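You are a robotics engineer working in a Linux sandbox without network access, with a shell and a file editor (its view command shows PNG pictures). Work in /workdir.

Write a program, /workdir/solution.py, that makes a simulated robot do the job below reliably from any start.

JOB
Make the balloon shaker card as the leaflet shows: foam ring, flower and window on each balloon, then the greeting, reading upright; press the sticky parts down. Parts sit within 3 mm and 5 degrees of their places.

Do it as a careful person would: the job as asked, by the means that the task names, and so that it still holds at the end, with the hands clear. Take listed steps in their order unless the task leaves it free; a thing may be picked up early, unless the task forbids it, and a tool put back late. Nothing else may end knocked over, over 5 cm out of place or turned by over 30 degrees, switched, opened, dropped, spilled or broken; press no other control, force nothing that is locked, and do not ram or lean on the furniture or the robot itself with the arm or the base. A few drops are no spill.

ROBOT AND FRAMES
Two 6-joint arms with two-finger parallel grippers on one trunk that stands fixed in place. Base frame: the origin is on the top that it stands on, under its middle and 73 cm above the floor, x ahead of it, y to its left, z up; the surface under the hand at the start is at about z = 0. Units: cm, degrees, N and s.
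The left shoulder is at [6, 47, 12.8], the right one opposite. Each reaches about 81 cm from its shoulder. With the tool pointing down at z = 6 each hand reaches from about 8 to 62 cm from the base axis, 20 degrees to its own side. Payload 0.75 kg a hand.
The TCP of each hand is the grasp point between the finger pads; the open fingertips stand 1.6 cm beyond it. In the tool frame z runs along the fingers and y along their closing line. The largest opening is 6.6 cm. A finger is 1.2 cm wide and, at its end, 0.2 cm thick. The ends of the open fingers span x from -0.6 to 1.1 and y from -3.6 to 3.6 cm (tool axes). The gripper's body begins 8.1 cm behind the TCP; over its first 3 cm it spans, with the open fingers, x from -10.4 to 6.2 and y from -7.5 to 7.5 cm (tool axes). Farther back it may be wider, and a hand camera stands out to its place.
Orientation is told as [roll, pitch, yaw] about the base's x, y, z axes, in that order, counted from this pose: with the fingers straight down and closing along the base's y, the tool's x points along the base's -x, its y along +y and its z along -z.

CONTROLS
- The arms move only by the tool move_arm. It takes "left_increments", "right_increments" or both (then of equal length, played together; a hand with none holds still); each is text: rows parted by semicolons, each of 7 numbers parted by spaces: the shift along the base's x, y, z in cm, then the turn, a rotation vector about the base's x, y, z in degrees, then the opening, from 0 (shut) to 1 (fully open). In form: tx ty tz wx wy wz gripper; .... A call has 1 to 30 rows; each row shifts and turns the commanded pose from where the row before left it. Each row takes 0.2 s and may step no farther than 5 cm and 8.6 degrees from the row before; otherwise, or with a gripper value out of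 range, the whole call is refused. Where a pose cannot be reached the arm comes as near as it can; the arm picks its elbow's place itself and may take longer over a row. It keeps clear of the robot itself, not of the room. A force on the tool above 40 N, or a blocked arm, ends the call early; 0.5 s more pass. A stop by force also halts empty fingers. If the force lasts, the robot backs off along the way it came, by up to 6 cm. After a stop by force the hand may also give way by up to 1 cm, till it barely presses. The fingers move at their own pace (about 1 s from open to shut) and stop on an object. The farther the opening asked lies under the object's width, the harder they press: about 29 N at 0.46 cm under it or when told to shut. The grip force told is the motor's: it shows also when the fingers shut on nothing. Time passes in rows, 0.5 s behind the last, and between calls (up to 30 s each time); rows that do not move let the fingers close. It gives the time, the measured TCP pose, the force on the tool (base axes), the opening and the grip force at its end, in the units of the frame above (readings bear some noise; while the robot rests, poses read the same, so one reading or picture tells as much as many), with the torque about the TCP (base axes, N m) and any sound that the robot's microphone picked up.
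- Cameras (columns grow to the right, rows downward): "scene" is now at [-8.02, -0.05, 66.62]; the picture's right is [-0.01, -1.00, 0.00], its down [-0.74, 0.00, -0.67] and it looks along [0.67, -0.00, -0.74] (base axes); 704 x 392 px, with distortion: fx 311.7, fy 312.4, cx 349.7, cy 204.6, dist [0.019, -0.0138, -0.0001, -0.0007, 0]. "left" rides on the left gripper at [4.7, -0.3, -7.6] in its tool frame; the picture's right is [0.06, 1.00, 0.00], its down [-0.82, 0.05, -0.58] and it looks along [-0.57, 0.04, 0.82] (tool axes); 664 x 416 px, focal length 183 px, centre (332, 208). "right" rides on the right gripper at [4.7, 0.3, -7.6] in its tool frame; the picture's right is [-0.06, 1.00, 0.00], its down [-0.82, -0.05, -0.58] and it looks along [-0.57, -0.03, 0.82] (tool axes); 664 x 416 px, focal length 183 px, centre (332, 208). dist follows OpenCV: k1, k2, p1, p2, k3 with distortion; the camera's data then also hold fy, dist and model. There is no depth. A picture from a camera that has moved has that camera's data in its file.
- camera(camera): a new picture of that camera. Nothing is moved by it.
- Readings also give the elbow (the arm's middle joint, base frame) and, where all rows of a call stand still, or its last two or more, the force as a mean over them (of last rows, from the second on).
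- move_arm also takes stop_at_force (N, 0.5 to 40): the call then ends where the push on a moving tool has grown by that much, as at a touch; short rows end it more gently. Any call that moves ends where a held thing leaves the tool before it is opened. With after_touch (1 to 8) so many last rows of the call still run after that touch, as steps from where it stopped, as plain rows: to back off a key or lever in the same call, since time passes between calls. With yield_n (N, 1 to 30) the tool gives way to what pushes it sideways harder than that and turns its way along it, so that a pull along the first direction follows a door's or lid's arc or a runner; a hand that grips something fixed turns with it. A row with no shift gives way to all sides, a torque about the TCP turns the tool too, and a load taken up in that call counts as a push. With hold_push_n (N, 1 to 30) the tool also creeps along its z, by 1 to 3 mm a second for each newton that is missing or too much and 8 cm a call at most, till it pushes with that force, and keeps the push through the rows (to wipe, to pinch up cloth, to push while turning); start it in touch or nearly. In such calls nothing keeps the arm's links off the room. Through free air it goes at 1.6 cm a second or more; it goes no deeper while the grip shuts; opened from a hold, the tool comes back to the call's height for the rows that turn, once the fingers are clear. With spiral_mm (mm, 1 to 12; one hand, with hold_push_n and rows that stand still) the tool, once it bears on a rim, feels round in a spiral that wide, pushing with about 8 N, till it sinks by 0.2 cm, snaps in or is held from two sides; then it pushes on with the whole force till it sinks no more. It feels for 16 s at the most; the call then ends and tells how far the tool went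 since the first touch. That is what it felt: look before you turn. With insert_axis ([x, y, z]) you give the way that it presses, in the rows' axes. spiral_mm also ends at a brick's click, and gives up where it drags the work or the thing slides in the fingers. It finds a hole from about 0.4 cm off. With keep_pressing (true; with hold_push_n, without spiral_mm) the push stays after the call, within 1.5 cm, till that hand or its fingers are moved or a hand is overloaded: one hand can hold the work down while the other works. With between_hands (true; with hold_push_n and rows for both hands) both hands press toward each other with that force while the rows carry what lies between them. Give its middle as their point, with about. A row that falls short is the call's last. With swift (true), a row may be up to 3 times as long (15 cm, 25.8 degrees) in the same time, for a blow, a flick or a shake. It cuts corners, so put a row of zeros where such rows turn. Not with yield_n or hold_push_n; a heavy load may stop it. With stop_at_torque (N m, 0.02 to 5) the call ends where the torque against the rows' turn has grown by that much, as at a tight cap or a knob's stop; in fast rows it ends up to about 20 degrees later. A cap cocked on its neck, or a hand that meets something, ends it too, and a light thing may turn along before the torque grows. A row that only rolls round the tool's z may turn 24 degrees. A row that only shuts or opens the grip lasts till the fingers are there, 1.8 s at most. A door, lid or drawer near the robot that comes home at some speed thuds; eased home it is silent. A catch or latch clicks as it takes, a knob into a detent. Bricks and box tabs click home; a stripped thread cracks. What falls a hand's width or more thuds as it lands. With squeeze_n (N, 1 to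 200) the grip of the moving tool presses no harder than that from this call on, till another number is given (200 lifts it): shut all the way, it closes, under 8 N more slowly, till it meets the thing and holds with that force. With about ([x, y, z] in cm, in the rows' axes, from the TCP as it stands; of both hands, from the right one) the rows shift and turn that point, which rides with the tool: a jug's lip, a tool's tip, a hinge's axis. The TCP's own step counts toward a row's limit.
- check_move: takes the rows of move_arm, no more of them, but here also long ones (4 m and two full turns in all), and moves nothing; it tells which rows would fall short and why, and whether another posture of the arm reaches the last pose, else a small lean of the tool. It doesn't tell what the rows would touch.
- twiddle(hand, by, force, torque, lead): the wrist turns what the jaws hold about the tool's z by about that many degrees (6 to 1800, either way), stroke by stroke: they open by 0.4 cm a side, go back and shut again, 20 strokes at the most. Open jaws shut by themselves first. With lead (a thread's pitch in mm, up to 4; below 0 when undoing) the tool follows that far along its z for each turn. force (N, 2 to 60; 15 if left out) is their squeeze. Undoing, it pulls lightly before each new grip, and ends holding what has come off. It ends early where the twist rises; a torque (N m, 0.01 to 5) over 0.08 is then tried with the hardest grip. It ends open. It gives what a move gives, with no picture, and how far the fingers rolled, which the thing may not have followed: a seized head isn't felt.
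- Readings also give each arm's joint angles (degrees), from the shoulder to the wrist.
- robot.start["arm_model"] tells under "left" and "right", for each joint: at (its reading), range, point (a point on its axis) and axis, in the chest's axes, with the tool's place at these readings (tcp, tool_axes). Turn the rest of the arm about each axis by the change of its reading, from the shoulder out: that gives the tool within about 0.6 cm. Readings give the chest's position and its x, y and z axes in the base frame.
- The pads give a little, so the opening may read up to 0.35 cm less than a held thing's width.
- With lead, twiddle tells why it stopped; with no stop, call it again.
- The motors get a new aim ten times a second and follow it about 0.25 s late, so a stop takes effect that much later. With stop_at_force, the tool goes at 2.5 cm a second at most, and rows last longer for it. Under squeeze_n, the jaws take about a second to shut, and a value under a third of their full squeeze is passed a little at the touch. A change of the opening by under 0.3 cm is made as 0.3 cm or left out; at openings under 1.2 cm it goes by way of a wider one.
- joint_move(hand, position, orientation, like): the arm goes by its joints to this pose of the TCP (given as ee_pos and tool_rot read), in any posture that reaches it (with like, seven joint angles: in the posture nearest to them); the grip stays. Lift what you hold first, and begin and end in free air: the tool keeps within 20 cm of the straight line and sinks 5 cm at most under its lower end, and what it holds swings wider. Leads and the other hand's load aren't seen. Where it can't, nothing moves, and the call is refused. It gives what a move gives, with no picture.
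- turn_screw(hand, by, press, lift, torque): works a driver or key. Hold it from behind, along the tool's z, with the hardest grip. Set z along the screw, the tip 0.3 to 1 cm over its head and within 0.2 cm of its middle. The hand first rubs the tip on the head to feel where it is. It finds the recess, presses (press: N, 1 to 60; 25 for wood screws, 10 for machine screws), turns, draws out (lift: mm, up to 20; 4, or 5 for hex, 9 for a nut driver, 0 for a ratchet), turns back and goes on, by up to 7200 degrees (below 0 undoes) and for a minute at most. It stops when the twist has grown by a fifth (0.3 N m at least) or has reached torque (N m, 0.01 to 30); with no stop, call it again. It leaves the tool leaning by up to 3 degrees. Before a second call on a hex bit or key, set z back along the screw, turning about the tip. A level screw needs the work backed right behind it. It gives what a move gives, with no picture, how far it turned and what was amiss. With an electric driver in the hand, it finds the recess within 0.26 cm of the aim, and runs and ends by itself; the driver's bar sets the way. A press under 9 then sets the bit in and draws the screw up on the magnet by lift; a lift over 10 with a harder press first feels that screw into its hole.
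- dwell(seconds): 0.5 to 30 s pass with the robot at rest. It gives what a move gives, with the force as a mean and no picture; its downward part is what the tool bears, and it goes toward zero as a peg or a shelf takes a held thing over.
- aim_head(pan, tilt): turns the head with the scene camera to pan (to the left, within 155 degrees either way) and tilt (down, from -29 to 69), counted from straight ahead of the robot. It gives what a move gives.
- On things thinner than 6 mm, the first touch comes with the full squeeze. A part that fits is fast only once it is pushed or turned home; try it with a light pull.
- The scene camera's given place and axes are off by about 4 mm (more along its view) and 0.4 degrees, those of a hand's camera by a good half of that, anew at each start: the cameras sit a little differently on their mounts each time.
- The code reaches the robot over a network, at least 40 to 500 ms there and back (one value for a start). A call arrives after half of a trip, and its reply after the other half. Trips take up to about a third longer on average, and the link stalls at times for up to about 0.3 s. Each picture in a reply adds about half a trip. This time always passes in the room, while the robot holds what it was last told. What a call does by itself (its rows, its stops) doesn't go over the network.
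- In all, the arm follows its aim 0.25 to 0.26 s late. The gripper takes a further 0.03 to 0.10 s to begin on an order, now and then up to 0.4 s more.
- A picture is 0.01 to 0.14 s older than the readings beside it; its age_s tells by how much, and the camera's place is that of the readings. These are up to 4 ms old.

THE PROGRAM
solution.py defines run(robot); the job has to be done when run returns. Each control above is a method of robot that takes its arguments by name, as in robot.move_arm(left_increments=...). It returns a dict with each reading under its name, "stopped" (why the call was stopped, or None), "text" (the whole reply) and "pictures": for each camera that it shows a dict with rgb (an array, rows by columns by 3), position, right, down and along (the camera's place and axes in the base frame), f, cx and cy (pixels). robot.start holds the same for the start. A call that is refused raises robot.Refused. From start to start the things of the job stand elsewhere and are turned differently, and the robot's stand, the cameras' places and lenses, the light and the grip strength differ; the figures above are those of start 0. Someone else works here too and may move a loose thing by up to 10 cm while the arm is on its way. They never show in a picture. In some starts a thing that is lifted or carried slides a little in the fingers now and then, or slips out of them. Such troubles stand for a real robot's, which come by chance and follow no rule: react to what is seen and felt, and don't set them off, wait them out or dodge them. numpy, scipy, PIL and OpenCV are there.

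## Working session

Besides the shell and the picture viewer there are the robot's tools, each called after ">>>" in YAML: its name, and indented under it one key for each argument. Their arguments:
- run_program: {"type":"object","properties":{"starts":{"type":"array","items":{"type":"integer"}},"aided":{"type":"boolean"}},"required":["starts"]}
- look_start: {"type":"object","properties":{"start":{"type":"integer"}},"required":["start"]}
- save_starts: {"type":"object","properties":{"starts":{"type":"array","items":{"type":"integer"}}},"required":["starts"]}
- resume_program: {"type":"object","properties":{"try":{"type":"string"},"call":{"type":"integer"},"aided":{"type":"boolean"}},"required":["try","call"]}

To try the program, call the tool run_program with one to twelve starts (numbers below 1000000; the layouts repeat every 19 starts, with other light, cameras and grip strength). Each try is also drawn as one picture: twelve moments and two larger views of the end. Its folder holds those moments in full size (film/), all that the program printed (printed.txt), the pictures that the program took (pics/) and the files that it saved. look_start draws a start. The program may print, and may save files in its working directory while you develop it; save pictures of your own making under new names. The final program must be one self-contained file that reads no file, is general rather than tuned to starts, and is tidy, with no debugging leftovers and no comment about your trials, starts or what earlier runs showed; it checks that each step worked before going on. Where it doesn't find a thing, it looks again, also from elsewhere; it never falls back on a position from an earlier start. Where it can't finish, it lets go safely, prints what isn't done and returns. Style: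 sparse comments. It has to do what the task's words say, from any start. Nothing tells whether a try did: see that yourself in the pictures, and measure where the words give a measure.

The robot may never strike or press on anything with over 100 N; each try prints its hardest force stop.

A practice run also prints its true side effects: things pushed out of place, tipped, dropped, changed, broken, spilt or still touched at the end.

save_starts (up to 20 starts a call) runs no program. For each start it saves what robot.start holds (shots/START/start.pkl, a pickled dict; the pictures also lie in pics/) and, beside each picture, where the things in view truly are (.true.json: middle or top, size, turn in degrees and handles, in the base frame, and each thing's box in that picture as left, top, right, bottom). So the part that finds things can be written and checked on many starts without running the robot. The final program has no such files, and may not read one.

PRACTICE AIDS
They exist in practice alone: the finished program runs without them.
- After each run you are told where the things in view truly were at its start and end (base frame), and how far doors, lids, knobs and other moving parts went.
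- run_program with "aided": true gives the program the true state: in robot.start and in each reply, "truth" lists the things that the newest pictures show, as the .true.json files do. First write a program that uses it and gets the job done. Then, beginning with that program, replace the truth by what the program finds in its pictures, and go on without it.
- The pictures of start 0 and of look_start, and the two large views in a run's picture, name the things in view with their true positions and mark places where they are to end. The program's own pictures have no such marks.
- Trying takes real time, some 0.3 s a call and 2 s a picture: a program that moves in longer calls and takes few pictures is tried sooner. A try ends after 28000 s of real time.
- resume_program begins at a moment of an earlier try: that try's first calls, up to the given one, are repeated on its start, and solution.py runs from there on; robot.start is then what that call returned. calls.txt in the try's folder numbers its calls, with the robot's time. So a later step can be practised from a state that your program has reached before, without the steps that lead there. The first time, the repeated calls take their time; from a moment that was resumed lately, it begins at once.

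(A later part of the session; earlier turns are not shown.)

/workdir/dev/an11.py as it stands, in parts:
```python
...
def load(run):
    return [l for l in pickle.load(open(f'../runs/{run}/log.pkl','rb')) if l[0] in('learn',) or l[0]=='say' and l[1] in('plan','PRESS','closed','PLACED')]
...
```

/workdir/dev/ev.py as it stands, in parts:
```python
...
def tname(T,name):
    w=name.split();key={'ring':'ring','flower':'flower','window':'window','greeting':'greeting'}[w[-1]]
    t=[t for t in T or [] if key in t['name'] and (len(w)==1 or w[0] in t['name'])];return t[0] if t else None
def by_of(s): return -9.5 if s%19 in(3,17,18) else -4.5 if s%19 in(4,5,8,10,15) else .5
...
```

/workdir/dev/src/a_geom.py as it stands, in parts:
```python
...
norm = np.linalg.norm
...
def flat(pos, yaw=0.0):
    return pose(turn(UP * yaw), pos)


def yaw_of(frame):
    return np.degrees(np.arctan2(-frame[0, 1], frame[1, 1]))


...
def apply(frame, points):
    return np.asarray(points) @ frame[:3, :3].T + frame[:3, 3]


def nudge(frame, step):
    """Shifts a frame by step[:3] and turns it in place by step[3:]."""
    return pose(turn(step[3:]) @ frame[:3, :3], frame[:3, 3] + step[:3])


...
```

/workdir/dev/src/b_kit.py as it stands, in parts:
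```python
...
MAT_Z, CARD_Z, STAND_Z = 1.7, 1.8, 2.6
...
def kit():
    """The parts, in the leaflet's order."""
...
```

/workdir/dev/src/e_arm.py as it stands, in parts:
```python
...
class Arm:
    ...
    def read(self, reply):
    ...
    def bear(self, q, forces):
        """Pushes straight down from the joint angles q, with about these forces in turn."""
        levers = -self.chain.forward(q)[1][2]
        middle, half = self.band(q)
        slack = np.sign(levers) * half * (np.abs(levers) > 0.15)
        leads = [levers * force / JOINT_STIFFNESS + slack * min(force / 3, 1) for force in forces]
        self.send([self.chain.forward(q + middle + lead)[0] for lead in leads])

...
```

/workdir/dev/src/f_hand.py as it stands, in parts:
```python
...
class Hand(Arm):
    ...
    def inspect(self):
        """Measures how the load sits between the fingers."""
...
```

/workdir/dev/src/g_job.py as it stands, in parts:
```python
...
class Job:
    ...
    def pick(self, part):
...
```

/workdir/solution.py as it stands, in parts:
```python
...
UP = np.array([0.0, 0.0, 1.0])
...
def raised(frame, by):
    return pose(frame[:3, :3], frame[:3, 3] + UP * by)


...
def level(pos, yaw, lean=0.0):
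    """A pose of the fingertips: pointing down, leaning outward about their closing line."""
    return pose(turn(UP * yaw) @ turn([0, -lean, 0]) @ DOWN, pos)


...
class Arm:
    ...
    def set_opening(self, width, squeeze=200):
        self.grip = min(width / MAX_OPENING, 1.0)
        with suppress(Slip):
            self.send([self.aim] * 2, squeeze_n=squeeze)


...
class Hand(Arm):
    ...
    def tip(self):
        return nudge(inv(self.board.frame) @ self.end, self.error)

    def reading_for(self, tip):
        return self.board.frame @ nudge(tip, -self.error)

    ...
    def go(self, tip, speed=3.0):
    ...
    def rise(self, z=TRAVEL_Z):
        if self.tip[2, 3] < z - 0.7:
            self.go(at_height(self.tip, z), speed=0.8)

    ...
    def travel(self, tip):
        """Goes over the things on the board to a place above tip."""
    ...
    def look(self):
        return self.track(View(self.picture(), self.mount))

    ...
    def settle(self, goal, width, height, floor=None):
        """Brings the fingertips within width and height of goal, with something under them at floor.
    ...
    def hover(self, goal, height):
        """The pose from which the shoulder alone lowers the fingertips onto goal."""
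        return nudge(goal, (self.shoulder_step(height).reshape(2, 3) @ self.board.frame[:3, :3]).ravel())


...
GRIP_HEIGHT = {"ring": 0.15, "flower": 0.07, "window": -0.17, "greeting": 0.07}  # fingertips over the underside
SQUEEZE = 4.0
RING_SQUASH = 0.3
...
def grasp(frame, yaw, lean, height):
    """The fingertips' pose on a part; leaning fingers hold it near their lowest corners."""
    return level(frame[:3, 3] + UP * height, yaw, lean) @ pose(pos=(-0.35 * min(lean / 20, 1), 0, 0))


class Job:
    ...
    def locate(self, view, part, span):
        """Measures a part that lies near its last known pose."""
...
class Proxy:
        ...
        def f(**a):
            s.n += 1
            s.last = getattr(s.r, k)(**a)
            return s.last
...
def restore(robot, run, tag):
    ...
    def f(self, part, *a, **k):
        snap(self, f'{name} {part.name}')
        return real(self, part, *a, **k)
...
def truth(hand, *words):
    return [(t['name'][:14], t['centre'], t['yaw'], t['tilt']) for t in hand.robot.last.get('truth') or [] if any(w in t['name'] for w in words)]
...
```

```bash
cd /workdir; ls; ls runs | tail -30; cat runs/020_start17/say.txt | head -230; cat dev/ev.py dev/an12.py
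```

```text
__pycache__
dev
pics
runs
shots
solution.py
start0
005_start0
006_start1
006_start17
006_start4
007_start2
007_start5
008_start2
009_start2
010_start1
011_start1
012_start1
012_start6
013_start3
014_start3
015_start3
015_start6
016_start6
016_start7
017_start6
017_start7
018_start6
018_start7
019_start10
019_start11
019_start12
019_start3
019_start8
019_start9
020_start13
020_start17
survey large ring [ 1.8 15.   2.6] 0.57
survey medium ring [ -6.2 -15.2   2.6] 0.55
survey small ring [-6.4 22.6  2.6] 0.54
survey gold flower [-6.4 30.4  2.6] 0.53
survey purple flower [  1.6 -30.6   2.6] 0.57
survey red flower [ 1.6 30.6  2.6] 0.41
survey pink window [  1.6 -23.6   2.6] 0.46
survey teal window [ 1.6 23.4  2.6] 0.39
survey orange window [  1.6 -15.    2.6] 0.41
survey greeting [ -6.4 -26.4   2.6] 0.55
plan large ring left -67.50 4
  settle [ 0.01  0.04  0.   -0.11  0.09 -0.16] 0.80
  settle [ 0.12 -0.01  0.   -0.13 -0.14 -0.13] -0.08
  settle [-0.07 -0.07  0.   -0.12  0.29 -0.06] -0.06
closed 5.33
  settle [ 0.02 -0.15  0.   -0.14  0.09 -0.04] 0.48
  settle [-0.08  0.08  0.    0.39  0.3  -0.14] 0.62
  settle [-0.06  0.19  0.    0.41  0.12 -0.13] 0.16
  settle [-0.   -0.06  0.   -0.07  0.03 -0.14] 0.04
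  settle [ 0.02 -0.06  0.   -0.03  0.09 -0.09] 0.50
  settle [ 0.14 -0.14  0.   -0.3  -0.23 -0.08] 0.27
  settle [ 0.08 -0.02  0.    0.03 -0.09 -0.08] 0.31
  settle [-0.12 -0.03  0.    0.05  0.46 -0.02] 0.28
  settle [-0.11 -0.02  0.    0.03  0.45 -0.02] 0.30
  settle [-0.07 -0.09  0.   -0.01  0.33 -0.01] 0.19
  settle [ 0.02 -0.02  0.    0.11  0.06 -0.08] 0.18
  settle [ 0.04 -0.    0.    0.31  0.17 -0.09] -0.15
down [ 0.04 -0.    0.    0.31  0.17 -0.09] 0.07
PLACED large ring 0.09 0.00
  settle [ 0.11 -0.01  0.   -0.16 -0.2  -0.19] 1.08
  settle [ 0.14  0.13  0.    0.3  -0.3  -0.16] 0.42
  settle [-0.03 -0.08  0.   -0.28  0.28 -0.27] 0.44
  settle [ 0.   -0.12  0.   -0.22  0.05  0.13] -0.00
  settle [ 0.01 -0.12  0.   -0.22  0.15  0.14] -0.00
  settle [-0.05 -0.    0.    0.09  0.24  0.04] 0.01
PRESS large ring [ 2.38  3.51 22.38] [ 0.   -0.02 -0.05 -0.1  -0.1  -0.  ] [ 0.07 -0.    0.06]
  settle [ 0.15 -0.12  0.   -1.33 -0.49 -0.1 ] 1.47
  settle [ 0.15 -0.08  0.   -1.29 -0.44  0.01] 0.08
  settle [-0.06  0.08  0.   -0.75  0.04  0.  ] 0.12
  settle [ 0.05 -0.    0.   -0.78 -0.27  0.01] 0.29
  settle [ 0.05 -0.06  0.   -0.96 -0.39 -0.09] 0.00
PRESS large ring [ 3.33  6.26 24.5 ] [ 0.   -0.03 -0.02  0.1  -0.1  -0.1 ] [-0.04  0.05  0.08]
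plan medium ring right 67.50 0
  settle [ 0.09  0.04  0.    0.12 -0.13 -0.22] 0.98
  settle [ 0.09  0.02  0.    0.24  0.05 -0.2 ] 0.01
closed 4.54
  settle [ 0.2   0.09  0.    0.32 -0.47 -0.16] 0.79
  settle [-0.03 -0.    0.    0.03  0.08 -0.26] 0.81
  settle [ 0.04  0.06  0.    0.09 -0.   -0.15] 0.31
  settle [ 0.03  0.1   0.    0.18  0.02 -0.14] -0.20
  settle [-0.02  0.03  0.    0.12  0.   -0.35] 0.22
  settle [-0.04 -0.04  0.   -0.17  0.06 -0.35] 0.07
down [-0.04 -0.04  0.   -0.17  0.06 -0.35] 0.29
PLACED medium ring 0.11 0.00
  settle [-0.09  0.09  0.    0.37  0.29  0.21] 1.34
  settle [-0.07  0.06  0.    0.27  0.29  0.22] 0.27
  settle [-0.17  0.03  0.    0.2   0.42  0.03] 0.10
  settle [ 0.05  0.01  0.    0.22 -0.09  0.13] 0.11
  settle [ 0.03 -0.05  0.    0.07  0.05 -0.08] 0.06
PRESS medium ring [ 2.77  4.1  19.3 ] [ 0.   -0.05 -0.1  -0.3  -0.1   0.09] [-0.    0.03  0.06]
  settle [ 0.03 -0.24  0.   -1.06 -0.24 -0.26] 1.27
  settle [ 0.2  -0.12  0.   -0.73 -0.75 -0.34] 0.50
  settle [ 0.02 -0.06  0.   -0.49 -0.38  0.15] 0.54
  settle [-0.03 -0.11  0.   -0.72 -0.19 -0.04] 0.02
  settle [-0.06 -0.1  -0.   -0.6  -0.2  -0.04] 0.04
  settle [ 0.05 -0.02  0.   -0.41 -0.49 -0.04] 0.03
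PRESS medium ring [ 4.84  6.55 24.15] [-0.02 -0.11 -0.08 -0.1  -0.1   0.  ] [-0.05 -0.07  0.04]
plan small ring right 67.50 20
  settle [ 0.17 -0.03  0.   -0.05 -0.25 -0.28] 0.95
  settle [ 0.18  0.09  0.    0.3  -0.24 -0.2 ] 0.31
  settle [ 0.01 -0.   -0.    0.18  0.12 -0.1 ] 0.48
  settle [ 0.01 -0.13  0.   -0.1  -0.01 -0.06] -0.08
  settle [-0.02 -0.03  0.    0.01  0.24  0.04] -0.30
  settle [0.06 0.09 0.   0.28 0.05 0.01] 0.06
  settle [-0.08 -0.12  0.   -0.14  0.43  0.07] 0.13
  settle [-0.04  0.    0.    0.25  0.28  0.07] 0.26
  settle [0.01 0.01 0.   0.18 0.16 0.14] -0.32
  settle [-0.06 -0.04  0.   -0.21  0.34  0.14] -0.12
  settle [-0.01 -0.1   0.    0.14  0.24  0.13] 0.39
  settle [-0.06 -0.05  0.    0.17  0.28  0.17] -0.15
  settle [-0.04 -0.04  0.    0.16  0.28  0.27] -0.16
  settle [ 0.01 -0.03  0.   -0.01  0.27  0.14] -0.00
closed 3.79
  settle [ 0.1   0.03  0.   -0.02 -0.28 -0.32] 1.04
  settle [ 0.03  0.1   0.    0.07 -0.16  0.23] 0.33
  settle [ 0.13  0.08  0.    0.08 -0.22  0.17] 0.04
  settle [ 0.09  0.08  0.    0.14 -0.16  0.11] 0.07
  settle [ 0.11  0.08  0.    0.1  -0.35 -0.07] 0.54
  settle [ 0.05 -0.02  0.   -0.27 -0.12 -0.14] 0.59
  settle [-0.01 -0.03  0.   -0.25  0.17 -0.03] -0.00
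down [-0.01 -0.03  0.   -0.25  0.17 -0.03] 0.22
PLACED small ring 0.03 0.00
  settle [-0.24  0.09  0.    0.13  0.63  0.24] 1.27
  settle [-0.09  0.02  0.   -0.13  0.29 -0.37] 1.30
  settle [ 0.08  0.12  0.    0.17 -0.22 -0.26] 0.30
  settle [ 0.02  0.05  0.    0.09 -0.14 -0.16] 0.32
  settle [-0.1  -0.07  0.   -0.18  0.15 -0.16] -0.01
  settle [-0.07 -0.07  0.   -0.14  0.02  0.24] 0.03
  settle [-0.02 -0.07  0.   -0.14 -0.08  0.14] 0.03
PRESS small ring [-2.22 -2.41 18.51] [-0.01 -0.01 -0.07 -0.1  -0.1  -0.  ] [0.03 0.09 0.06]
  settle [ 0.05 -0.19  0.   -1.13  0.05  0.29] 1.56
  settle [ 0.09 -0.15  0.   -1.08 -0.08  0.03] 0.13
  settle [ 0.05 -0.11  0.   -1.05 -0.11  0.03] 0.16
  settle [-0.15 -0.06  0.   -0.27  1.31  0.02] 0.14
  settle [-0.11 -0.05  0.   -0.27  1.11 -0.18] 0.14
  settle [-0.05 -0.04  0.   -0.25  0.89  0.02] 0.17
  settle [-0.01  0.1   0.    0.01  0.59  0.03] -0.05
PRESS small ring [ 0.82  2.14 19.3 ] [-0.02 -0.05 -0.02 -0.    0.1   0.2 ] [-0.01 -0.15  0.03]
plan gold flower left -67.50 4
  settle [-0.14 -0.14  0.   -0.25  0.06  0.41] 1.00
  settle [-0.08 -0.11  0.   -0.17  0.01  0.25] 0.07
  settle [-0.03 -0.03  0.   -0.08 -0.08  0.36] 0.10
  settle [-0.02  0.02  0.    0.2  -0.23  0.38] -0.02
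closed 3.13
  settle [ 0.06 -0.07  0.   -0.2  -0.04  0.18] 0.57
  settle [ 0.11 -0.14  0.   -0.23 -0.01  0.18] -0.01
  settle [-0.03  0.07  0.    0.14  0.23 -0.13] 0.26
  settle [-0.02  0.05  0.    0.11  0.47 -0.15] -0.21
  settle [-0.05  0.06  0.    0.11  0.42  0.1 ] 0.30
  settle [ 0.04 -0.09  0.   -0.34  0.12  0.11] 0.33
  settle [0.01 0.08 0.   0.2  0.24 0.12] 0.29
  settle [-0.03 -0.02  0.   -0.1   0.33  0.1 ] 0.33
  settle [ 0.02  0.02  0.   -0.    0.18  0.12] -0.11
down [ 0.02  0.02  0.   -0.    0.18  0.12] 0.11
PLACED gold flower 0.14 0.17
plan purple flower right 67.50 0
  settle [ 0.09  0.07  0.    0.33 -0.08 -0.29] 1.07
  settle [ 0.09  0.2   0.    0.23  0.18 -0.48] -0.10
  settle [0.04 0.   0.   0.1  0.48 0.12] -0.12
  settle [ 0.1  -0.03  0.    0.07  0.43  0.01] 0.03
closed 2.42
  settle [-0.07  0.11  0.    0.27 -0.08 -0.01] 0.87
  settle [-0.07  0.01  0.   -0.1  -0.01 -0.01] 0.15
  settle [-0.12 -0.05  0.   -0.07  0.04 -0.64] 0.63
  settle [ 0.04  0.11  0.    0.44 -0.4   0.17] 0.68
  settle [-0.03 -0.01  0.    0.06 -0.18  0.17] 0.16
  settle [ 0.    0.02  0.    0.03 -0.22  0.18] -0.01
down [ 0.    0.02  0.    0.03 -0.22  0.18] 0.21
PLACED purple flower 0.04 0.40
plan red flower left -67.50 32
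  settle [ 0.09 -0.19  0.   -0.04  0.39 -0.31] 0.84
  settle [-0.04 -0.11  0.   -0.34  1.11 -0.15] 0.92
  settle [ 0.01  0.06  0.   -0.25  1.32  0.12] 0.00
closed 1.73
  settle [-0.01 -0.01  0.    0.09  0.01 -0.2 ] 0.08
  settle [-0.03 -0.05  0.    0.12 -0.05  0.12] 0.57
  settle [ 0.03 -0.05  0.    0.14  0.03 -0.04] -0.43
down [ 0.03 -0.05  0.    0.14  0.03 -0.04] -0.21
PLACED red flower 0.04 0.94
plan pink window right 67.50 0
  settle [-0.07 -0.02  0.   -0.14  0.1  -0.14] 0.86
  settle [-0.06 -0.06  0.   -0.26  0.06 -0.22] -0.15
  settle [-0.05 -0.05  0.   -0.08  0.09 -0.13] 0.10
  settle [-0.06 -0.07  0.   -0.03  0.12 -0.22] -0.02
closed 5.72
  settle [ 0.06 -0.09  0.   -0.11  0.01  0.12] 0.55
  settle [ 0.13 -0.06 -0.   -0.24 -0.01  0.03] -0.17
  settle [0.07 0.05 0.   0.03 0.08 0.34] -0.15
  settle [ 0.02  0.04  0.   -0.04 -0.08  0.2 ] 0.32
  settle [-0.07  0.04  0.   -0.02  0.06  0.  ] 0.11
  settle [-0.04  0.01  0.   -0.04 -0.04  0.  ] 0.14
  settle [-0.02  0.02  0.    0.03 -0.07  0.1 ] 0.12
  settle [-0.04 -0.03  0.   -0.08 -0.02  0.1 ] 0.10
down [-0.04 -0.03  0.   -0.08 -0.02  0.1 ] 0.32
PLACED pink window 0.08 0.00
  settle [0.01 0.01 0.   0.07 0.22 0.25] 1.46
  settle [-0.02  0.02  0.    0.26  0.17  0.27] 0.03
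PRESS pink window [ 2.31  3.52 19.15] [-0.03 -0.02 -0.13 -0.1  -0.1  -0.1 ] [ 0.01 -0.02 -0.  ]
  settle [ 0.11 -0.11  0.   -0.48 -0.42 -0.23] 1.41
  settle [ 0.12 -0.08  0.   -0.3  -0.46 -0.23] 0.16
  settle [-0.05  0.01  0.   -0.18 -0.08  0.18] 0.19
  settle [-0.08 -0.02  0.   -0.25  0.07  0.18] 0.12
  settle [-0.05 -0.02  0.   -0.38 -0.06  0.18] -0.01
PRESS pink window [ 5.75 10.17 21.14] [ 0.01 -0.06 -0.04 -0.2   0.    0.  ] [ 0.07 -0.02  0.05]
plan teal window left -67.50 20
  settle [-0.08 -0.05  0.    0.   -0.08 -0.04] 1.06
  settle [-0.06 -0.05  0.   -0.14  0.02 -0.12] -0.08
closed 4.92
  settle [-0.   -0.12  0.    0.05  0.14  0.08] 0.48
  settle [ 0.04 -0.12  0.    0.05  0.06  0.1 ] -0.26
  settle [ 0.06  0.    0.    0.35 -0.02 -0.42] -0.19
  settle [ 0.01  0.02  0.    0.34  0.06 -0.37] 0.27
  settle [-0.01  0.05  0.    0.34  0.26 -0.04] 0.29
  settle [-0.04  0.09  0.    0.5   0.44  0.03] 0.16
  settle [0.02 0.03 0.   0.31 0.25 0.06] 0.21
  settle [0.05 0.09 0.   0.24 0.32 0.13] 0.36
  settle [-0.03 -0.13  0.    0.02  0.44 -0.25] -0.02
  settle [-0.07  0.    0.    0.43  0.62 -0.24] 0.04
  settle [-0.05  0.02  0.    0.46  0.42  0.03] 0.20
  settle [-0.07  0.12  0.    0.58  0.47  0.03] 0.17
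  settle [ 0.02  0.06  0.    0.36  0.27 -0.04] 0.26
  settle [ 0.01  0.05  0.    0.32  0.26 -0.04] 0.20
  settle [0.02 0.12 0.   0.53 0.35 0.06] 0.16
  settle [ 0.04  0.04  0.    0.27  0.44 -0.01] 0.17
  settle [0.04 0.06 0.   0.31 0.36 0.13] 0.16
  settle [0.05 0.08 0.   0.36 0.28 0.06] 0.15
  settle [0.03 0.08 0.   0.31 0.36 0.23] 0.16
down [0.01 0.11 0.   0.27 0.24 0.06] 0.37
PLACED teal window 0.22 0.00
  settle [-0.02  0.1   0.    0.44  0.54 -0.03] 1.21
  settle [-0.02  0.2   0.    0.58  0.54 -0.11] 0.28
  settle [-0.02  0.06  0.    0.24  0.49 -0.12] 0.34
  settle [-0.09  0.    0.    0.11  0.62  0.28] 0.03
PRESS teal window [ 3.71  4.11 21.63] [-0.02 -0.02 -0.08  0.    0.2  -0.1 ] [0.09 0.   0.05]
  settle [ 0.11 -0.23  0.   -0.53 -0.22 -0.04] 1.28
  settle [ 0.04  0.08  0.    0.23 -0.16 -0.03] 1.33
  settle [ 0.06  0.04 -0.    0.19 -0.31 -0.12] 0.21
  settle [-0.01 -0.01  0.    0.06 -0.12 -0.12] 0.09
PRESS teal window [ 2.38  3.63 18.66] [-0.04 -0.09 -0.17 -0.1   0.2   0.  ] [-0.   -0.05  0.03]
plan orange window right 67.50 0
  settle [-0.03  0.11  0.    0.05  0.02 -0.06] 1.10
  settle [ 0.05  0.01  0.   -0.11  0.23  0.05] 0.15
  settle [ 0.1   0.09 -0.   -0.06 -0.09 -0.15] 0.12
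  settle [-0.09  0.08  0.   -0.26  0.2  -0.15] 0.13
  settle [-0.06 -0.04  0.   -0.27  0.55  0.35] 0.10
  settle [-0.08  0.   -0.   -0.36  0.52  0.24] 0.05
closed 4.12
  settle [ 0.09  0.14  0.   -0.04 -0.16  0.35] 0.56
  settle [-0.06  0.02  0.   -0.27  0.24  0.25] 0.59
  settle [-0.03  0.04  0.   -0.24  0.18  0.07] -0.04
  settle [-0.01  0.03  0.   -0.23 -0.05 -0.03] 0.47
  settle [-0.04 -0.06  0.   -0.55  0.02 -0.03] 0.09
down [-0.04 -0.05  0.   -0.55  0.02 -0.03] 0.31
PLACED orange window 0.17 0.00
  settle [-0.07  0.12  0.    0.12  0.09  0.3 ] 1.28
  settle [-0.06  0.11  0.    0.07  0.14  0.41] 0.42
  settle [ 0.06  0.07  0.   -0.2  -0.18 -0.2 ] 0.44
  settle [-0.01  0.07 -0.   -0.02 -0.13 -0.29] 0.05
PRESS orange window [-1.35 -0.88 20.4 ] [-0.04 -0.05 -0.1  -0.1  -0.1   0.1 ] [-0.01 -0.09  0.05]
  settle [ 0.14 -0.12  0.   -0.18 -0.09 -0.17] 1.42
import pickle,sys,numpy as np
np.set_printoptions(precision=2,suppress=True,linewidth=200)
def tname(T,name):
    w=name.split();key={'ring':'ring','flower':'flower','window':'window','greeting':'greeting'}[w[-1]]
    t=[t for t in T or [] if key in t['name'] and (len(w)==1 or w[0] in t['name'])];return t[0] if t else None
def by_of(s): return -9.5 if s%19 in(3,17,18) else -4.5 if s%19 in(4,5,8,10,15) else .5
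if __name__=='__main__':
  run=sys.argv[1];L=pickle.load(open(f'../runs/{run}/log.pkl','rb'));B=np.array([32,by_of(int(run.split('start')[1])),0]);n=-1
  for l in L:
    if l[0]=='pre': T=l[6];n+=1
    if l[0]=='track': tr=l
    if l[0]=='look': lk=l
    if l[0]=='part':
        t=tname(T,l[1]);P=l[3];s=''
        if t:
            c=np.array(t['centre'])-B;th=t['size'][2]
            s=f"err {P[:3,3]+P[:3,2]*th/2-c} tilt {t['tilt']}/{np.degrees(np.arccos(min(1,P[2,2]))):.0f} yaw {t['yaw']+90}/{np.degrees(np.arctan2(-P[0,1],P[1,1])):.0f}"
        print(n,l[1],l[2],P[:3,3],s,f'sc {l[4]:.2f} sh {l[5]:.2f}',tr[2],'card',lk[4][:2,3])
import pickle,sys,numpy as np,glob
def log(*a):pass
for f in('a_geom','b_kit'): exec(open(f'src/{f}.py').read())
K={p.name:p for p in kit()}
np.set_printoptions(precision=2,suppress=True,linewidth=200)
R={}
for run in sys.argv[1:]:
    L=pickle.load(open(f'{run}/log.pkl','rb'));ns=0
    for i,l in enumerate(L):
        if l[0]=='look': card=l[4];tip=l[2]
        if l[0]=='part': P=l[3]
        if l[0]=='say' and l[1]=='closed': ns=0
        if l[0]=='say' and l[1]=='  settle': ns+=1
        if l[0]=='say' and l[1]=='down':
            a,above=l[2];ax=flat((0,0,0),yaw_of(tip))[:2,:2]
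            mv=[m for m in L[i-4:i] if m[0]=='move'][-1];mv2=[m for m in L[i:i+4] if m[0]=='move'][0]
            s=mv[1];drift=np.array(mv2[3][s+'_ee_pos'])-mv[3][s+'_ee_pos']
        if l[0]=='say' and l[1]=='PLACED':
            off=(P[:3,3]-apply(card,K[l[2]].place))[:2]
            R.setdefault(K[l[2]].kind,[]).append([*(-a[:2]@ax),*((off+a[:2])@ax),*(off@ax),above,*(drift[:2]@ax),ns])
for k,r in R.items():
    r=np.array(r);print(k,len(r),'\n mean',r.mean(0),'\n std ',r.std(0),'\n max ',np.abs(r).max(0))
print('cols: resid(2) release(2) final(2) above drift(2) n   (tool axes)')
```

View /workdir/start0/pics/000_scene.png

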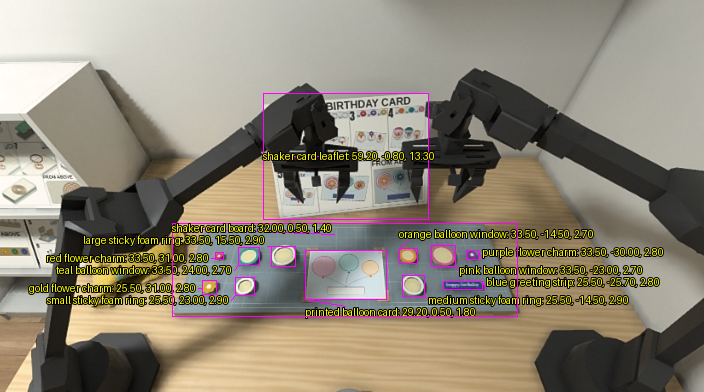

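```bash
cd /workdir/dev; cat > an13.py <<'E'
import pickle,sys,numpy as np,glob
def log(*a):pass
for f in('a_geom','b_kit'): exec(open(f'src/{f}.py').read())
from ev import tname,by_of
K={p.name:p for p in kit()}
np.set_printoptions(precision=2,suppress=True,linewidth=200)
R=[]
for run in sys.argv[1:]:
    L=pickle.load(open(f'{run}/log.pkl','rb'));ns=0;B=np.array([32,by_of(int(run.split('start')[1])),0])
    for i,l in enumerate(L):
        if l[0]=='pre': T=l[6]
        if l[0]=='look': card=l[4];tip=l[2]
        if l[0]=='part':
            P=l[3]
            if l[2]=='held':
                t=tname(T,l[1]); herr=(P[:3,3]+P[:3,2]*t['size'][2]/2-(np.array(t['centre'])-B)) if t else np.full(3,np.nan); htilt=t['tilt'] if t else np.nan
                c=[t for t in T or [] if 'printed' in t['name']]; cerr=(card[:2,3]-(np.array(c[0]['centre'])-B)[:2]) if c else np.full(2,np.nan)
        if l[0]=='say' and l[1]=='plan': plan=l[3:]
        if l[0]=='say' and l[1]=='closed': ns=0
        if l[0]=='say' and l[1]=='  settle': ns+=1
        if l[0]=='say' and l[1]=='down':
            a,above=l[2];ax=flat((0,0,0),yaw_of(tip))[:2,:2];he,ce,ht=herr,cerr,htilt
        if l[0]=='say' and l[1]=='PLACED':
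            off=(P[:3,3]-apply(card,K[l[2]].place))[:2]
            t=tname(T,l[2]);c=[t for t in T or [] if 'printed' in t['name']]
            tr=(np.array(t['centre'])-apply(flat(c[0]['centre'],c[0]['yaw']+90),K[l[2]].place))[:2] if t and c else np.full(2,np.nan)
            R.append((np.nan_to_num(norm(tr)),run[-11:],l[2],plan,'true',tr@ax,'est',off@ax,'resid',-a[:2]@ax,'above %.2f'%above,'n',ns,'held err',np.r_[he[:2]@ax,he[2]],'tilt',ht,'card err',ce@ax))
for r in sorted(R,key=lambda r:-r[0])[:22]: print('%.2f'%r[0],*r[1:])
print(len(R),np.percentile([r[0] for r in R],[50,75,90,95]))
E
python3 an13.py ../runs/018_start7 ../runs/019* ../runs/020*; python3 - <<'E'
import pickle
c=pickle.load(open('/workdir/runs/020_start13/ckpt.pkl','rb'))
print({k:v['n'] for k,v in c.items() if k!='start'})
L=pickle.load(open('/workdir/runs/020_start13/log.pkl','rb'))
for l in L:
    if l[0]=='pre': print(l[6]);break
E
cat ../runs/020_start13/calls.txt | head -20; grep -E "survey|plan" ../runs/020_start13/say.txt
```

```text
0.32 /019_start8 small ring ('left', -67.5, 20) true [ 0.32 -0.02] est [0.25 0.03] resid [0.14 0.05] above 0.05 n 5 held err [-0.01  0.02  0.04] tilt 1 card err [-0.02 -0.03]
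0.20 /019_start3 greeting ('right', 90, 0) true [ 0.  -0.2] est [ 0.02 -0.16] resid [ 0.03 -0.04] above 0.16 n 6 held err [ 0.06 -0.01 -0.05] tilt 1 card err [-0.04 -0.02]
0.20 020_start17 teal window ('left', -67.5, 20) true [ 0.18 -0.08] est [ 0.14 -0.17] resid [ 0.1  -0.05] above 0.37 n 19 held err [-0.06 -0.01  0.03] tilt 1 card err [ 0.03 -0.07]
0.20 019_start10 gold flower ('left', -67.5, 0) true [-0.18  0.08] est [-0.17  0.07] resid [-0.12  0.06] above 0.03 n 5 held err [ 0.11 -0.07 -0.09] tilt 1 card err [ 0.02 -0.05]
0.14 /019_start3 teal window ('left', -67.5, 20) true [0.13 0.05] est [ 0.05 -0.03] resid [0.09 0.01] above -0.05 n 14 held err [-0.01 -0.08 -0.06] tilt 0 card err [ 0.04 -0.02]
0.14 020_start17 purple flower ('right', 67.5, 0) true [-0.06 -0.13] est [-0.01 -0.04] resid [-0.02 -0.  ] above 0.21 n 6 held err [ 0.05  0.07 -0.01] tilt 1 card err [-0.02 -0.03]
0.14 020_start17 orange window ('right', 67.5, 0) true [ 0.13 -0.05] est [ 0.17 -0.02] resid [ 0.07 -0.01] above 0.31 n 5 held err [-0.04 -0.03  0.04] tilt 1 card err [-0.03 -0.02]
0.14 019_start10 purple flower ('right', 67.5, 0) true [ 0.13 -0.06] est [ 0.11 -0.05] resid [-0.04  0.02] above 0.20 n 8 held err [-0.09  0.1   0.  ] tilt 1 card err [-0.05  0.04]
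0.14 019_start12 small ring ('left', -67.5, 4) true [0.13 0.05] est [0.08 0.05] resid [0.04 0.06] above 0.05 n 6 held err [-0.05 -0.06 -0.01] tilt 0 card err [ 0.03 -0.06]
0.14 /019_start3 large ring ('left', -67.5, 4) true [-0.05  0.13] est [-0.06  0.08] resid [-0.05  0.05] above -0.01 n 8 held err [ 0.   -0.04 -0.04] tilt 2 card err [-0.  0.]
0.14 /018_start7 teal window ('left', -67.5, 0) true [0.13 0.05] est [0.14 0.04] resid [0.04 0.03] above 0.14 n 3 held err [ 0.01 -0.06  0.05] tilt 0 card err [-0.01 -0.04]
0.14 019_start11 teal window ('left', -67.5, 0) true [0.13 0.05] est [0.07 0.03] resid [0.04 0.02] above 0.13 n 12 held err [ 0.05 -0.05 -0.02] tilt 2 card err [ 0.07 -0.02]
0.14 019_start12 purple flower ('right', 67.5, 0) true [-0.06 -0.13] est [-0.02 -0.05] resid [-0.03 -0.06] above 0.19 n 6 held err [0.02 0.03 0.09] tilt 1 card err [-0.03  0.01]
0.14 019_start11 greeting ('right', 90, 0) true [-0.1 -0.1] est [ 0.02 -0.02] resid [-0.01 -0.02] above 0.09 n 7 held err [-0.03 -0.02 -0.09] tilt 1 card err [-0.05 -0.  ]
0.14 020_start13 greeting ('right', 90, 0) true [ 0.1 -0.1] est [ 0.16 -0.06] resid [ 0.07 -0.04] above 0.22 n 19 held err [ 0.02  0.01 -0.07] tilt 1 card err [-0.05  0.03]
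0.14 /018_start7 medium ring ('right', 67.5, 0) true [ 0.13 -0.05] est [ 0.1  -0.05] resid [ 0.03 -0.02] above 0.03 n 5 held err [ 0.01  0.06 -0.05] tilt 1 card err [-0.07  0.02]
0.14 /018_start7 small ring ('left', -67.5, 8) true [-0.05  0.13] est [-0.07  0.05] resid [-0.11  0.09] above 0.04 n 8 held err [ 0.01 -0.05  0.01] tilt 1 card err [ 0.07 -0.05]
0.14 019_start12 pink window ('right', 67.5, 8) true [-0.05 -0.13] est [-0.05 -0.04] resid [ 0.05 -0.02] above 0.01 n 6 held err [0.02 0.05 0.01] tilt 1 card err [-0.02 -0.03]
0.14 /019_start3 red flower ('left', -67.5, 32) true [0.13 0.05] est [0.22 0.07] resid [-0.03  0.02] above -0.04 n 5 held err [-0.12 -0.   -0.03] tilt 1 card err [0.06 0.01]
0.14 /019_start8 medium ring ('right', 67.5, 0) true [-0.06 -0.13] est [ 0.02 -0.08] resid [-0.04 -0.05] above 0.12 n 6 held err [-0.06  0.01  0.03] tilt 1 card err [-0.06  0.01]
0.14 020_start13 large ring ('left', -67.5, 0) true [0.13 0.05] est [0.12 0.04] resid [-0.01  0.01] above 0.32 n 4 held err [-0.01 -0.01  0.01] tilt 1 card err [-0.  0.]
0.14 /018_start7 gold flower ('left', -67.5, 0) true [-0.13 -0.05] est [ 0.03 -0.07] resid [-0.04 -0.04] above 0.14 n 6 held err [ 0.18 -0.   -0.17] tilt 1 card err [ 0.02 -0.04]
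89 [0.1  0.14 0.14 0.14]
{'pick large ring': 4, 'place large ring': 16, 'press large ring': 25, 'pick medium ring': 43, 'place medium ring': 59, 'press medium ring': 71, 'pick small ring': 93, 'place small ring': 106, 'press small ring': 118, 'pick gold flower': 142, 'place gold flower': 156, 'pick purple flower': 169, 'place purple flower': 183, 'pick red flower': 196, 'place red flower': 210, 'pick pink window': 219, 'place pink window': 232, 'press pink window': 241, 'pick teal window': 265, 'place teal window': 276, 'press teal window': 288, 'pick orange window': 313, 'place orange window': 324, 'press orange window': 336, 'pick greeting': 353, 'place greeting': 363, 'press greeting': 387}
[{'name': 'large sticky foam ring', 'centre': [33.5, 15.5, 2.9], 'size': [5.6, 5.6, 0.5], 'yaw': -90.0, 'tilt': 0, 'foot_top_z': [2.6, 3.1]}, {'name': 'gold flower charm', 'centre': [25.5, 31.0, 2.8], 'size': [3.2, 3.2, 0.3], 'yaw': -90.0, 'tilt': 0, 'foot_top_z': [2.6, 2.9]}, {'name': 'pink balloon window', 'centre': [33.5, -23.0, 2.7], 'size': [5.8, 5.8, 0.1], 'yaw': -90.0, 'tilt': 0, 'foot_top_z': [2.6, 2.7]}, {'name': 'medium sticky foam ring', 'centre': [25.5, -14.5, 2.9], 'size': [4.8, 4.8, 0.5], 'yaw': -90.0, 'tilt': 0, 'foot_top_z': [2.6, 3.1]}, {'name': 'purple flower charm', 'centre': [33.5, -30.0, 2.8], 'size': [2.5, 2.5, 0.3], 'yaw': -90.0, 'tilt': 0, 'foot_top_z': [2.6, 2.9]}, {'name': 'teal balloon window', 'centre': [33.5, 24.0, 2.7], 'size': [5.0, 5.0, 0.1], 'yaw': -90.0, 'tilt': 0, 'foot_top_z': [2.6, 2.7]}, {'name': 'small sticky foam ring', 'centre': [25.5, 23.0, 2.9], 'size': [4.0, 4.0, 0.5], 'yaw': -90.0, 'tilt': 0, 'foot_top_z': [2.6, 3.1]}, {'name': 'red flower charm', 'centre': [33.5, 31.0, 2.8], 'size': [1.8, 1.8, 0.3], 'yaw': -90.0, 'tilt': 0, 'foot_top_z':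 [2.6, 2.9]}, {'name': 'orange balloon window', 'centre': [33.5, -14.5, 2.7], 'size': [4.2, 4.2, 0.1], 'yaw': -90.0, 'tilt': 0, 'foot_top_z': [2.6, 2.7]}, {'name': 'blue greeting strip', 'centre': [25.5, -25.7, 2.8], 'size': [8.4, 1.8, 0.3], 'yaw': -90.0, 'tilt': 0, 'foot_top_z': [2.6, 2.9]}, {'name': 'printed balloon card', 'centre': [29.2, 0.5, 1.8], 'size': [17.8, 12.7, 0.1], 'yaw': -90.0, 'tilt': 0, 'foot_top_z': [1.7, 1.8]}, {'name': 'shaker card board', 'centre': [32.0, 0.5, 1.4], 'size': [74.0, 24.0, 2.8], 'yaw': -90.0, 'tilt': 0, 'foot_top_z': [0.0, 2.8]}, {'name': 'shaker card leaflet', 'centre': [56.4, 3.8, 13.3], 'size': [42.0, 19.3, 26.5], 'yaw': -88.0, 'tilt': 0, 'foot_top_z': [0.0, 26.5]}, {'name': 'yellow t-shirt', 'centre': [33.5, 51.6, 2.8], 'corners': [[21.8, 56.4, 0.7], [33.0, 41.6, 3.8], [42.6, 43.8, 1.3], [35.1, 62.7, 1.1]], 'top_z': 7.3, 'own_corners': [[39.8, 49.8, 0.2], [36.9, 58.5, 0.2], [33.9, 61.2, 0.1], [37.9, 43.4, 0.1]], 'lies_open': 0.21, 'neck': [23.5, 53.7, 0.2]}]
1 2.1 s joint_move
2 4.1 s joint_move
3 5.6 s aim_head
4 6.0 s camera
5 11.1 s move_arm
6 12.4 s move_arm
7 12.8 s camera
8 16.3 s move_arm
9 17.6 s move_arm
10 18.0 s camera
11 21.5 s move_arm
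12 21.9 s camera
13 25.2 s move_arm
14 28.0 s move_arm
15 31.8 s move_arm
16 32.2 s camera
17 36.0 s move_arm
18 36.3 s camera
19 39.9 s move_arm
20 42.6 s move_arm
survey large ring [ 1.8 15.   2.6] 0.32
survey medium ring [ -6.4 -15.    2.6] 0.59
survey small ring [-6.2 22.6  2.6] 0.48
survey gold flower [-6.4 30.4  2.6] 0.57
survey purple flower [  1.6 -30.6   2.6] 0.59
survey red flower [ 1.6 30.6  2.6] 0.49
survey pink window [  1.6 -23.6   2.6] 0.49
survey teal window [ 1.4 23.4  2.6] 0.50
survey orange window [  1.6 -15.    2.6] 0.43
survey greeting [ -6.4 -26.2   2.6] 0.63
plan large ring left -67.50 0
plan medium ring right 67.50 0
plan small ring left -67.50 8
plan gold flower left -67.50 0
plan purple flower right 67.50 0
plan red flower left -67.50 8
plan pink window right 67.50 8
plan teal window left -67.50 0
plan orange window right 67.50 0
plan greeting right 90 0
```

```bash
cd /workdir/dev; cat src/[a-z]_*.py > ../solution.py; cat > explib.py <<'E'
def T(hand, tag, *words):
    hand.robot.camera(camera=hand.side)
    print(tag, 'tip', hand.tip[:3,3], 'w %.2f'%hand.width, 'sq', hand.squeeze, 'F', hand.force, truth(hand, *words))
def drop(job, hand, part, offset, yaw, z=None):
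    home = job.board.home(part)
    goal = level(home[:3,3] + offset, yaw_of(job.board.card) + yaw)
    hand.travel(goal); hand.go(goal)
    hand.set_opening(6.6); hand.load = None
    hand.rise()
    part.pose = flat(goal[:3,3]*[1,1,0] + UP*(home[2,3] if z is None else z), yaw_of(job.board.card))
    job.locate(hand.look(), part, 2.0)
def grab(job, hand, part, yaw, height=None, width=None, squeeze=SQUEEZE):
    def goal(): return grasp(part.pose, yaw_of(part.pose if part.kind=='greeting' else job.board.card) + yaw, 0, GRIP_HEIGHT[part.kind] if height is None else height)
    hand.set_opening(2*part.half+1.0)
    hand.go(hand.hover(goal(), 1.0), speed=1.0)
    job.locate(hand.look(), part, 0.5)
    hand.settle(goal(), 0.1, 0.09)
    hand.set_opening((2*part.half - RING_SQUASH if part.kind=='ring' else 0) if width is None else width, squeeze)
def tr(f, *a, **k):
    try: f(*a, **k)
    except Trouble as e: print('  trouble', str(e)[:80])
E
cat > EXP.py <<'E'
exec(open('/workdir/dev/explib.py').read())
job = restore(robot, '020_start13', 'place large ring')
hand = job.hands[0]; part = job.board.parts[0]; W = ('large', 'printed')
drop(job, hand, part, [-2,-1,3], -67.5)
T(hand, 'dropped', *W)
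grab(job, hand, part, -67.5)
T(hand, 'grabbed', *W)
for dz in (0.4, 0.6, 1.0, 1.0):
    tr(hand.move, hand.reading_for(raised(hand.tip, dz)), 0.3)
    T(hand, 'lift', *W)
E
```

```text
(no output)
```

>>> resume_program:
  try: "020_start13"
  call: 16
  aided: true

```text
start 13: the program ran to its end; ended at 88 s after 26 calls; force stops 0; side effects: sc ring large is still touched; picture: runs/021_start13/film.png
truly, at the start (base frame, cm): large sticky foam ring middle [33.5, 15.5, 2.9], turned -90.0 degrees; gold flower charm middle [25.5, 31.0, 2.8], turned -90.0 degrees; pink balloon window middle [33.5, -23.0, 2.7], turned -90.0 degrees; medium sticky foam ring middle [25.5, -14.5, 2.9], turned -90.0 degrees; purple flower charm middle [33.5, -30.0, 2.8], turned -90.0 degrees; teal balloon window middle [33.5, 24.0, 2.7], turned -90.0 degrees; small sticky foam ring middle [25.5, 23.0, 2.9], turned -90.0 degrees; red flower charm middle [33.5, 31.0, 2.8], turned -90.0 degrees; orange balloon window middle [33.5, -14.5, 2.7], turned -90.0 degrees; blue greeting strip middle [25.5, -25.7, 2.8], turned -90.0 degrees; printed balloon card middle [29.2, 0.5, 1.8], turned -90.0 degrees; shaker card board middle [32.0, 0.5, 1.4], turned -90.0 degrees; shaker card leaflet middle [56.4, 3.8, 13.3], turned -88.0 degrees
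truly, at the end (base frame, cm): large sticky foam ring middle [29.5, 4.6, 4.6], turned -90.0 degrees; gold flower charm middle [25.5, 31.0, 2.8], turned -90.0 degrees; pink balloon window middle [33.5, -23.0, 2.7], turned -90.0 degrees; medium sticky foam ring middle [25.5, -14.5, 2.9], turned -90.0 degrees; purple flower charm middle [33.5, -30.0, 2.8], turned -90.0 degrees; teal balloon window middle [33.5, 24.0, 2.7], turned -90.0 degrees; small sticky foam ring middle [25.5, 23.0, 2.9], turned -90.0 degrees; red flower charm middle [33.5, 31.0, 2.8], turned -90.0 degrees; orange balloon window middle [33.5, -14.5, 2.7], turned -90.0 degrees; blue greeting strip middle [25.5, -25.7, 2.8], turned -90.0 degrees; printed balloon card middle [29.2, 0.5, 1.8], turned -90.0 degrees; shaker card board middle [32.0, 0.5, 1.4], turned -90.0 degrees; shaker card leaflet middle [56.4, 3.8, 13.3], turned -88.0 degrees
dropped tip [-2.71  4.16  5.82] w 6.61 sq 0.0 F [ 1.9 -3.7 -0.8] [('large sticky f', [29.2, 4.6, 2.1], -90.0, 0), ('printed balloo', [29.2, 0.5, 1.8], -90.0, 0)]
grabbed tip [-2.8   4.2   1.89] w 5.31 sq 1.5 F [ 1.77 -2.56 -0.11] [('large sticky f', [29.2, 4.7, 2.1], -90.0, 0), ('printed balloo', [29.2, 0.5, 1.8], -90.0, 0)]
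lift tip [-2.73  4.25  2.09] w 5.31 sq 0.7 F [-2.3  3.4 -1.1] [('large sticky f', [29.3, 4.8, 2.3], -90.0, 0), ('printed balloo', [29.2, 0.5, 1.8], -90.0, 0)]
lift tip [-2.71  4.34  2.48] w 5.31 sq 0.7 F [ 1.  -0.9  0. ] [('large sticky f', [29.3, 4.8, 2.7], -90.0, 1), ('printed balloo', [29.2, 0.5, 1.8], -90.0, 0)]
lift tip [-2.6   4.22  3.38] w 5.31 sq 1.8 F [ 4.9 -9.4  1. ] [('large sticky f', [29.4, 4.7, 3.6], -90.0, 1), ('printed balloo', [29.2, 0.5, 1.8], -90.0, 0)]
lift tip [-2.51  4.08  4.39] w 5.31 sq 1.3 F [ 5.8 -8.5  1.1] [('large sticky f', [29.5, 4.6, 4.6], -90.0, 1), ('printed balloo', [29.2, 0.5, 1.8], -90.0, 0)]
```

```bash
cd /workdir/dev; cat > EXP.py <<'E'
exec(open('/workdir/dev/explib.py').read())
job = restore(robot, '020_start13', 'place large ring')
hand = job.hands[0]; part = job.board.parts[0]; W = ('large', 'printed')
home = job.board.home(part)
goal = level(home[:3,3] + [-0.5,0,0.1], -67.5)
hand.travel(goal); hand.inspect(); hand.go(hand.hover(goal, 1.0), speed=1.0)
hand.settle(hand.hover(goal, 0.1), 0.1, 0.1, floor=0.1)
T(hand, 'low', *W)
def lift(tag):
    z = hand.tip
    tr(hand.move, hand.reading_for(raised(hand.tip, 1.2)), 0.3)
    T(hand, tag, *W)
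    tr(hand.move, hand.reading_for(z), 0.3)
lift('lift0')
for F in (1.5, 4):
    q = hand.q
    tr(hand.bear, q, [*np.linspace(0, F, 4), *[F]*3]); T(hand, 'bear %s'%F, *W)
    tr(hand.bear, q, np.linspace(F, 0, 3))
    lift('lift')
tr(hand.move, hand.reading_for(nudge(hand.tip, np.r_[0,0,0,0,0,15])), 0.3); T(hand, 'twisted', *W)
lift('lift')
tr(hand.move, hand.reading_for(nudge(hand.tip, np.r_[0.6,0,0,0,0,0])), 0.3); T(hand, 'shear', *W)
lift('lift')
E
```

```text
(no output)
```

>>> resume_program:
  try: "020_start13"
  call: 16
  aided: true

```text
start 13: the program ran to its end; ended at 99 s after 30 calls; force stops 0; side effects: sc ring large is still touched; picture: runs/022_start13/film.png
truly, at the start (base frame, cm): large sticky foam ring middle [33.5, 15.5, 2.9], turned -90.0 degrees; gold flower charm middle [25.5, 31.0, 2.8], turned -90.0 degrees; pink balloon window middle [33.5, -23.0, 2.7], turned -90.0 degrees; medium sticky foam ring middle [25.5, -14.5, 2.9], turned -90.0 degrees; purple flower charm middle [33.5, -30.0, 2.8], turned -90.0 degrees; teal balloon window middle [33.5, 24.0, 2.7], turned -90.0 degrees; small sticky foam ring middle [25.5, 23.0, 2.9], turned -90.0 degrees; red flower charm middle [33.5, 31.0, 2.8], turned -90.0 degrees; orange balloon window middle [33.5, -14.5, 2.7], turned -90.0 degrees; blue greeting strip middle [25.5, -25.7, 2.8], turned -90.0 degrees; printed balloon card middle [29.2, 0.5, 1.8], turned -90.0 degrees; shaker card board middle [32.0, 0.5, 1.4], turned -90.0 degrees; shaker card leaflet middle [56.4, 3.8, 13.3], turned -88.0 degrees
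truly, at the end (base frame, cm): large sticky foam ring middle [30.8, 5.9, 2.2], turned -90.0 degrees; gold flower charm middle [25.5, 31.0, 2.8], turned -90.0 degrees; pink balloon window middle [33.5, -23.0, 2.7], turned -90.0 degrees; medium sticky foam ring middle [25.5, -14.5, 2.9], turned -90.0 degrees; purple flower charm middle [33.5, -30.0, 2.8], turned -90.0 degrees; teal balloon window middle [33.5, 24.0, 2.7], turned -90.0 degrees; small sticky foam ring middle [25.5, 23.0, 2.9], turned -90.0 degrees; red flower charm middle [33.5, 31.0, 2.8], turned -90.0 degrees; orange balloon window middle [33.5, -14.5, 2.7], turned -90.0 degrees; blue greeting strip middle [25.5, -25.7, 2.8], turned -90.0 degrees; printed balloon card middle [29.2, 0.5, 1.9], turned -90.0 degrees; shaker card board middle [32.0, 0.5, 1.4], turned -90.0 degrees; shaker card leaflet middle [56.4, 3.8, 13.3], turned -88.0 degrees
low tip [-1.22  5.17  2.02] w 5.31 sq 1.5 F [  6.1 -10.3   0.2] [('large sticky f', [30.8, 5.7, 2.1], -90.0, 0), ('printed balloo', [29.2, 0.5, 1.8], -90.0, 0)]
lift0 tip [-1.12  5.22  3.13] w 5.31 sq 1.7 F [ 6.5 -8.1 -0.5] [('large sticky f', [30.9, 5.7, 3.3], -90.0, 0), ('printed balloo', [29.2, 0.5, 1.8], -90.0, 0)]
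bear 1.5 tip [-1.26  5.34  2.06] w 5.31 sq 0.8 F [ 2.42 -3.12  1.71] [('large sticky f', [30.8, 5.9, 2.2], -90.0, 0), ('printed balloo', [29.2, 0.5, 1.8], -90.0, 0)]
lift tip [-1.25  5.45  3.31] w 5.31 sq 1.2 F [-1.1  0.2 -1.7] [('large sticky f', [30.8, 6.0, 3.4], -90.0, 0), ('printed balloo', [29.2, 0.5, 1.8], -90.0, 0)]
bear 4 tip [-1.35  5.46  1.84] w 5.31 sq 1.3 F [-2.66  4.16  4.97] [('large sticky f', [30.7, 6.0, 2.1], -90.0, 0), ('printed balloo', [29.2, 0.5, 1.8], -90.0, 0)]
lift tip [-1.38  5.51  2.96] w 5.31 sq 1.1 F [  6.9 -11.5   1.2] [('large sticky f', [30.7, 6.0, 3.1], -91.0, 4), ('printed balloo', [29.1, 0.6, 2.5], -91.0, 4)]
twisted tip [-1.46  5.51  2.  ] w 5.31 sq 1.2 F [ 1.1 -1.6 -1.9] [('large sticky f', [30.6, 6.0, 2.2], -90.0, 1), ('printed balloo', [29.1, 0.5, 1.9], -90.0, 1)]
lift tip [-1.42  5.48  3.19] w 5.31 sq 1.5 F [ 5.6 -7.7 -0.6] [('large sticky f', [30.7, 5.9, 3.4], -90.0, 5), ('printed balloo', [29.1, 0.5, 2.8], -90.0, 5)]
shear tip [-1.31  5.48  1.96] w 5.31 sq 2.0 F [ 0.7 -4.2 -0.6] [('large sticky f', [30.8, 5.9, 2.1], -90.0, 1), ('printed balloo', [29.2, 0.5, 1.9], -90.0, 1)]
lift tip [-1.24  5.52  3.1 ] w 5.31 sq 1.3 F [ 4.2 -5.2  0.4] [('large sticky f', [30.8, 6.0, 3.2], -90.0, 6), ('printed balloo', [29.2, 0.6, 2.8], -90.0, 6)]
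```

```bash
cd /workdir/dev; cat > EXP.py <<'E'
exec(open('/workdir/dev/explib.py').read())
job = restore(robot, '020_start13', 'pick large ring')
part = job.board.parts[8]; W = ('orange',)
hand, yaw, lean = job.pick(part)
home = job.board.home(part)
drop(job, hand, part, np.array([7.5,-12,5])-home[:3,3], yaw, MAT_Z)
T(hand, 'dropped', *W)
for height, F in ((0.05, 0), (0.0, 2), (0.0, 5)):
    def goal(): return grasp(part.pose, yaw, 0, height)
    hand.set_opening(2*part.half+1.0)
    hand.go(hand.hover(goal(), 1.0), speed=1.0)
    job.locate(hand.look(), part, 1.0)
    hand.settle(hand.hover(goal(), 0.05), 0.1, 0.08, floor=0.05)
    q = hand.q
    if F: hand.bear(q, [*np.linspace(0, F, 4), *[F]*3])
    T(hand, 'down', *W)
    hand.set_opening(0, 4)
    T(hand, 'closed', *W)
    if F: tr(hand.bear, q, np.linspace(F, 0, 3))
    tr(hand.move, hand.reading_for(raised(hand.tip, 1.5)), 0.5)
    T(hand, 'lift', *W)
    if hand.width > 3:
        tr(hand.move, hand.reading_for(raised(hand.tip, -1.0)), 0.5)
    hand.set_opening(2*part.half+1.0)
    hand.rise(4)
E
```

```text
(no output)
```

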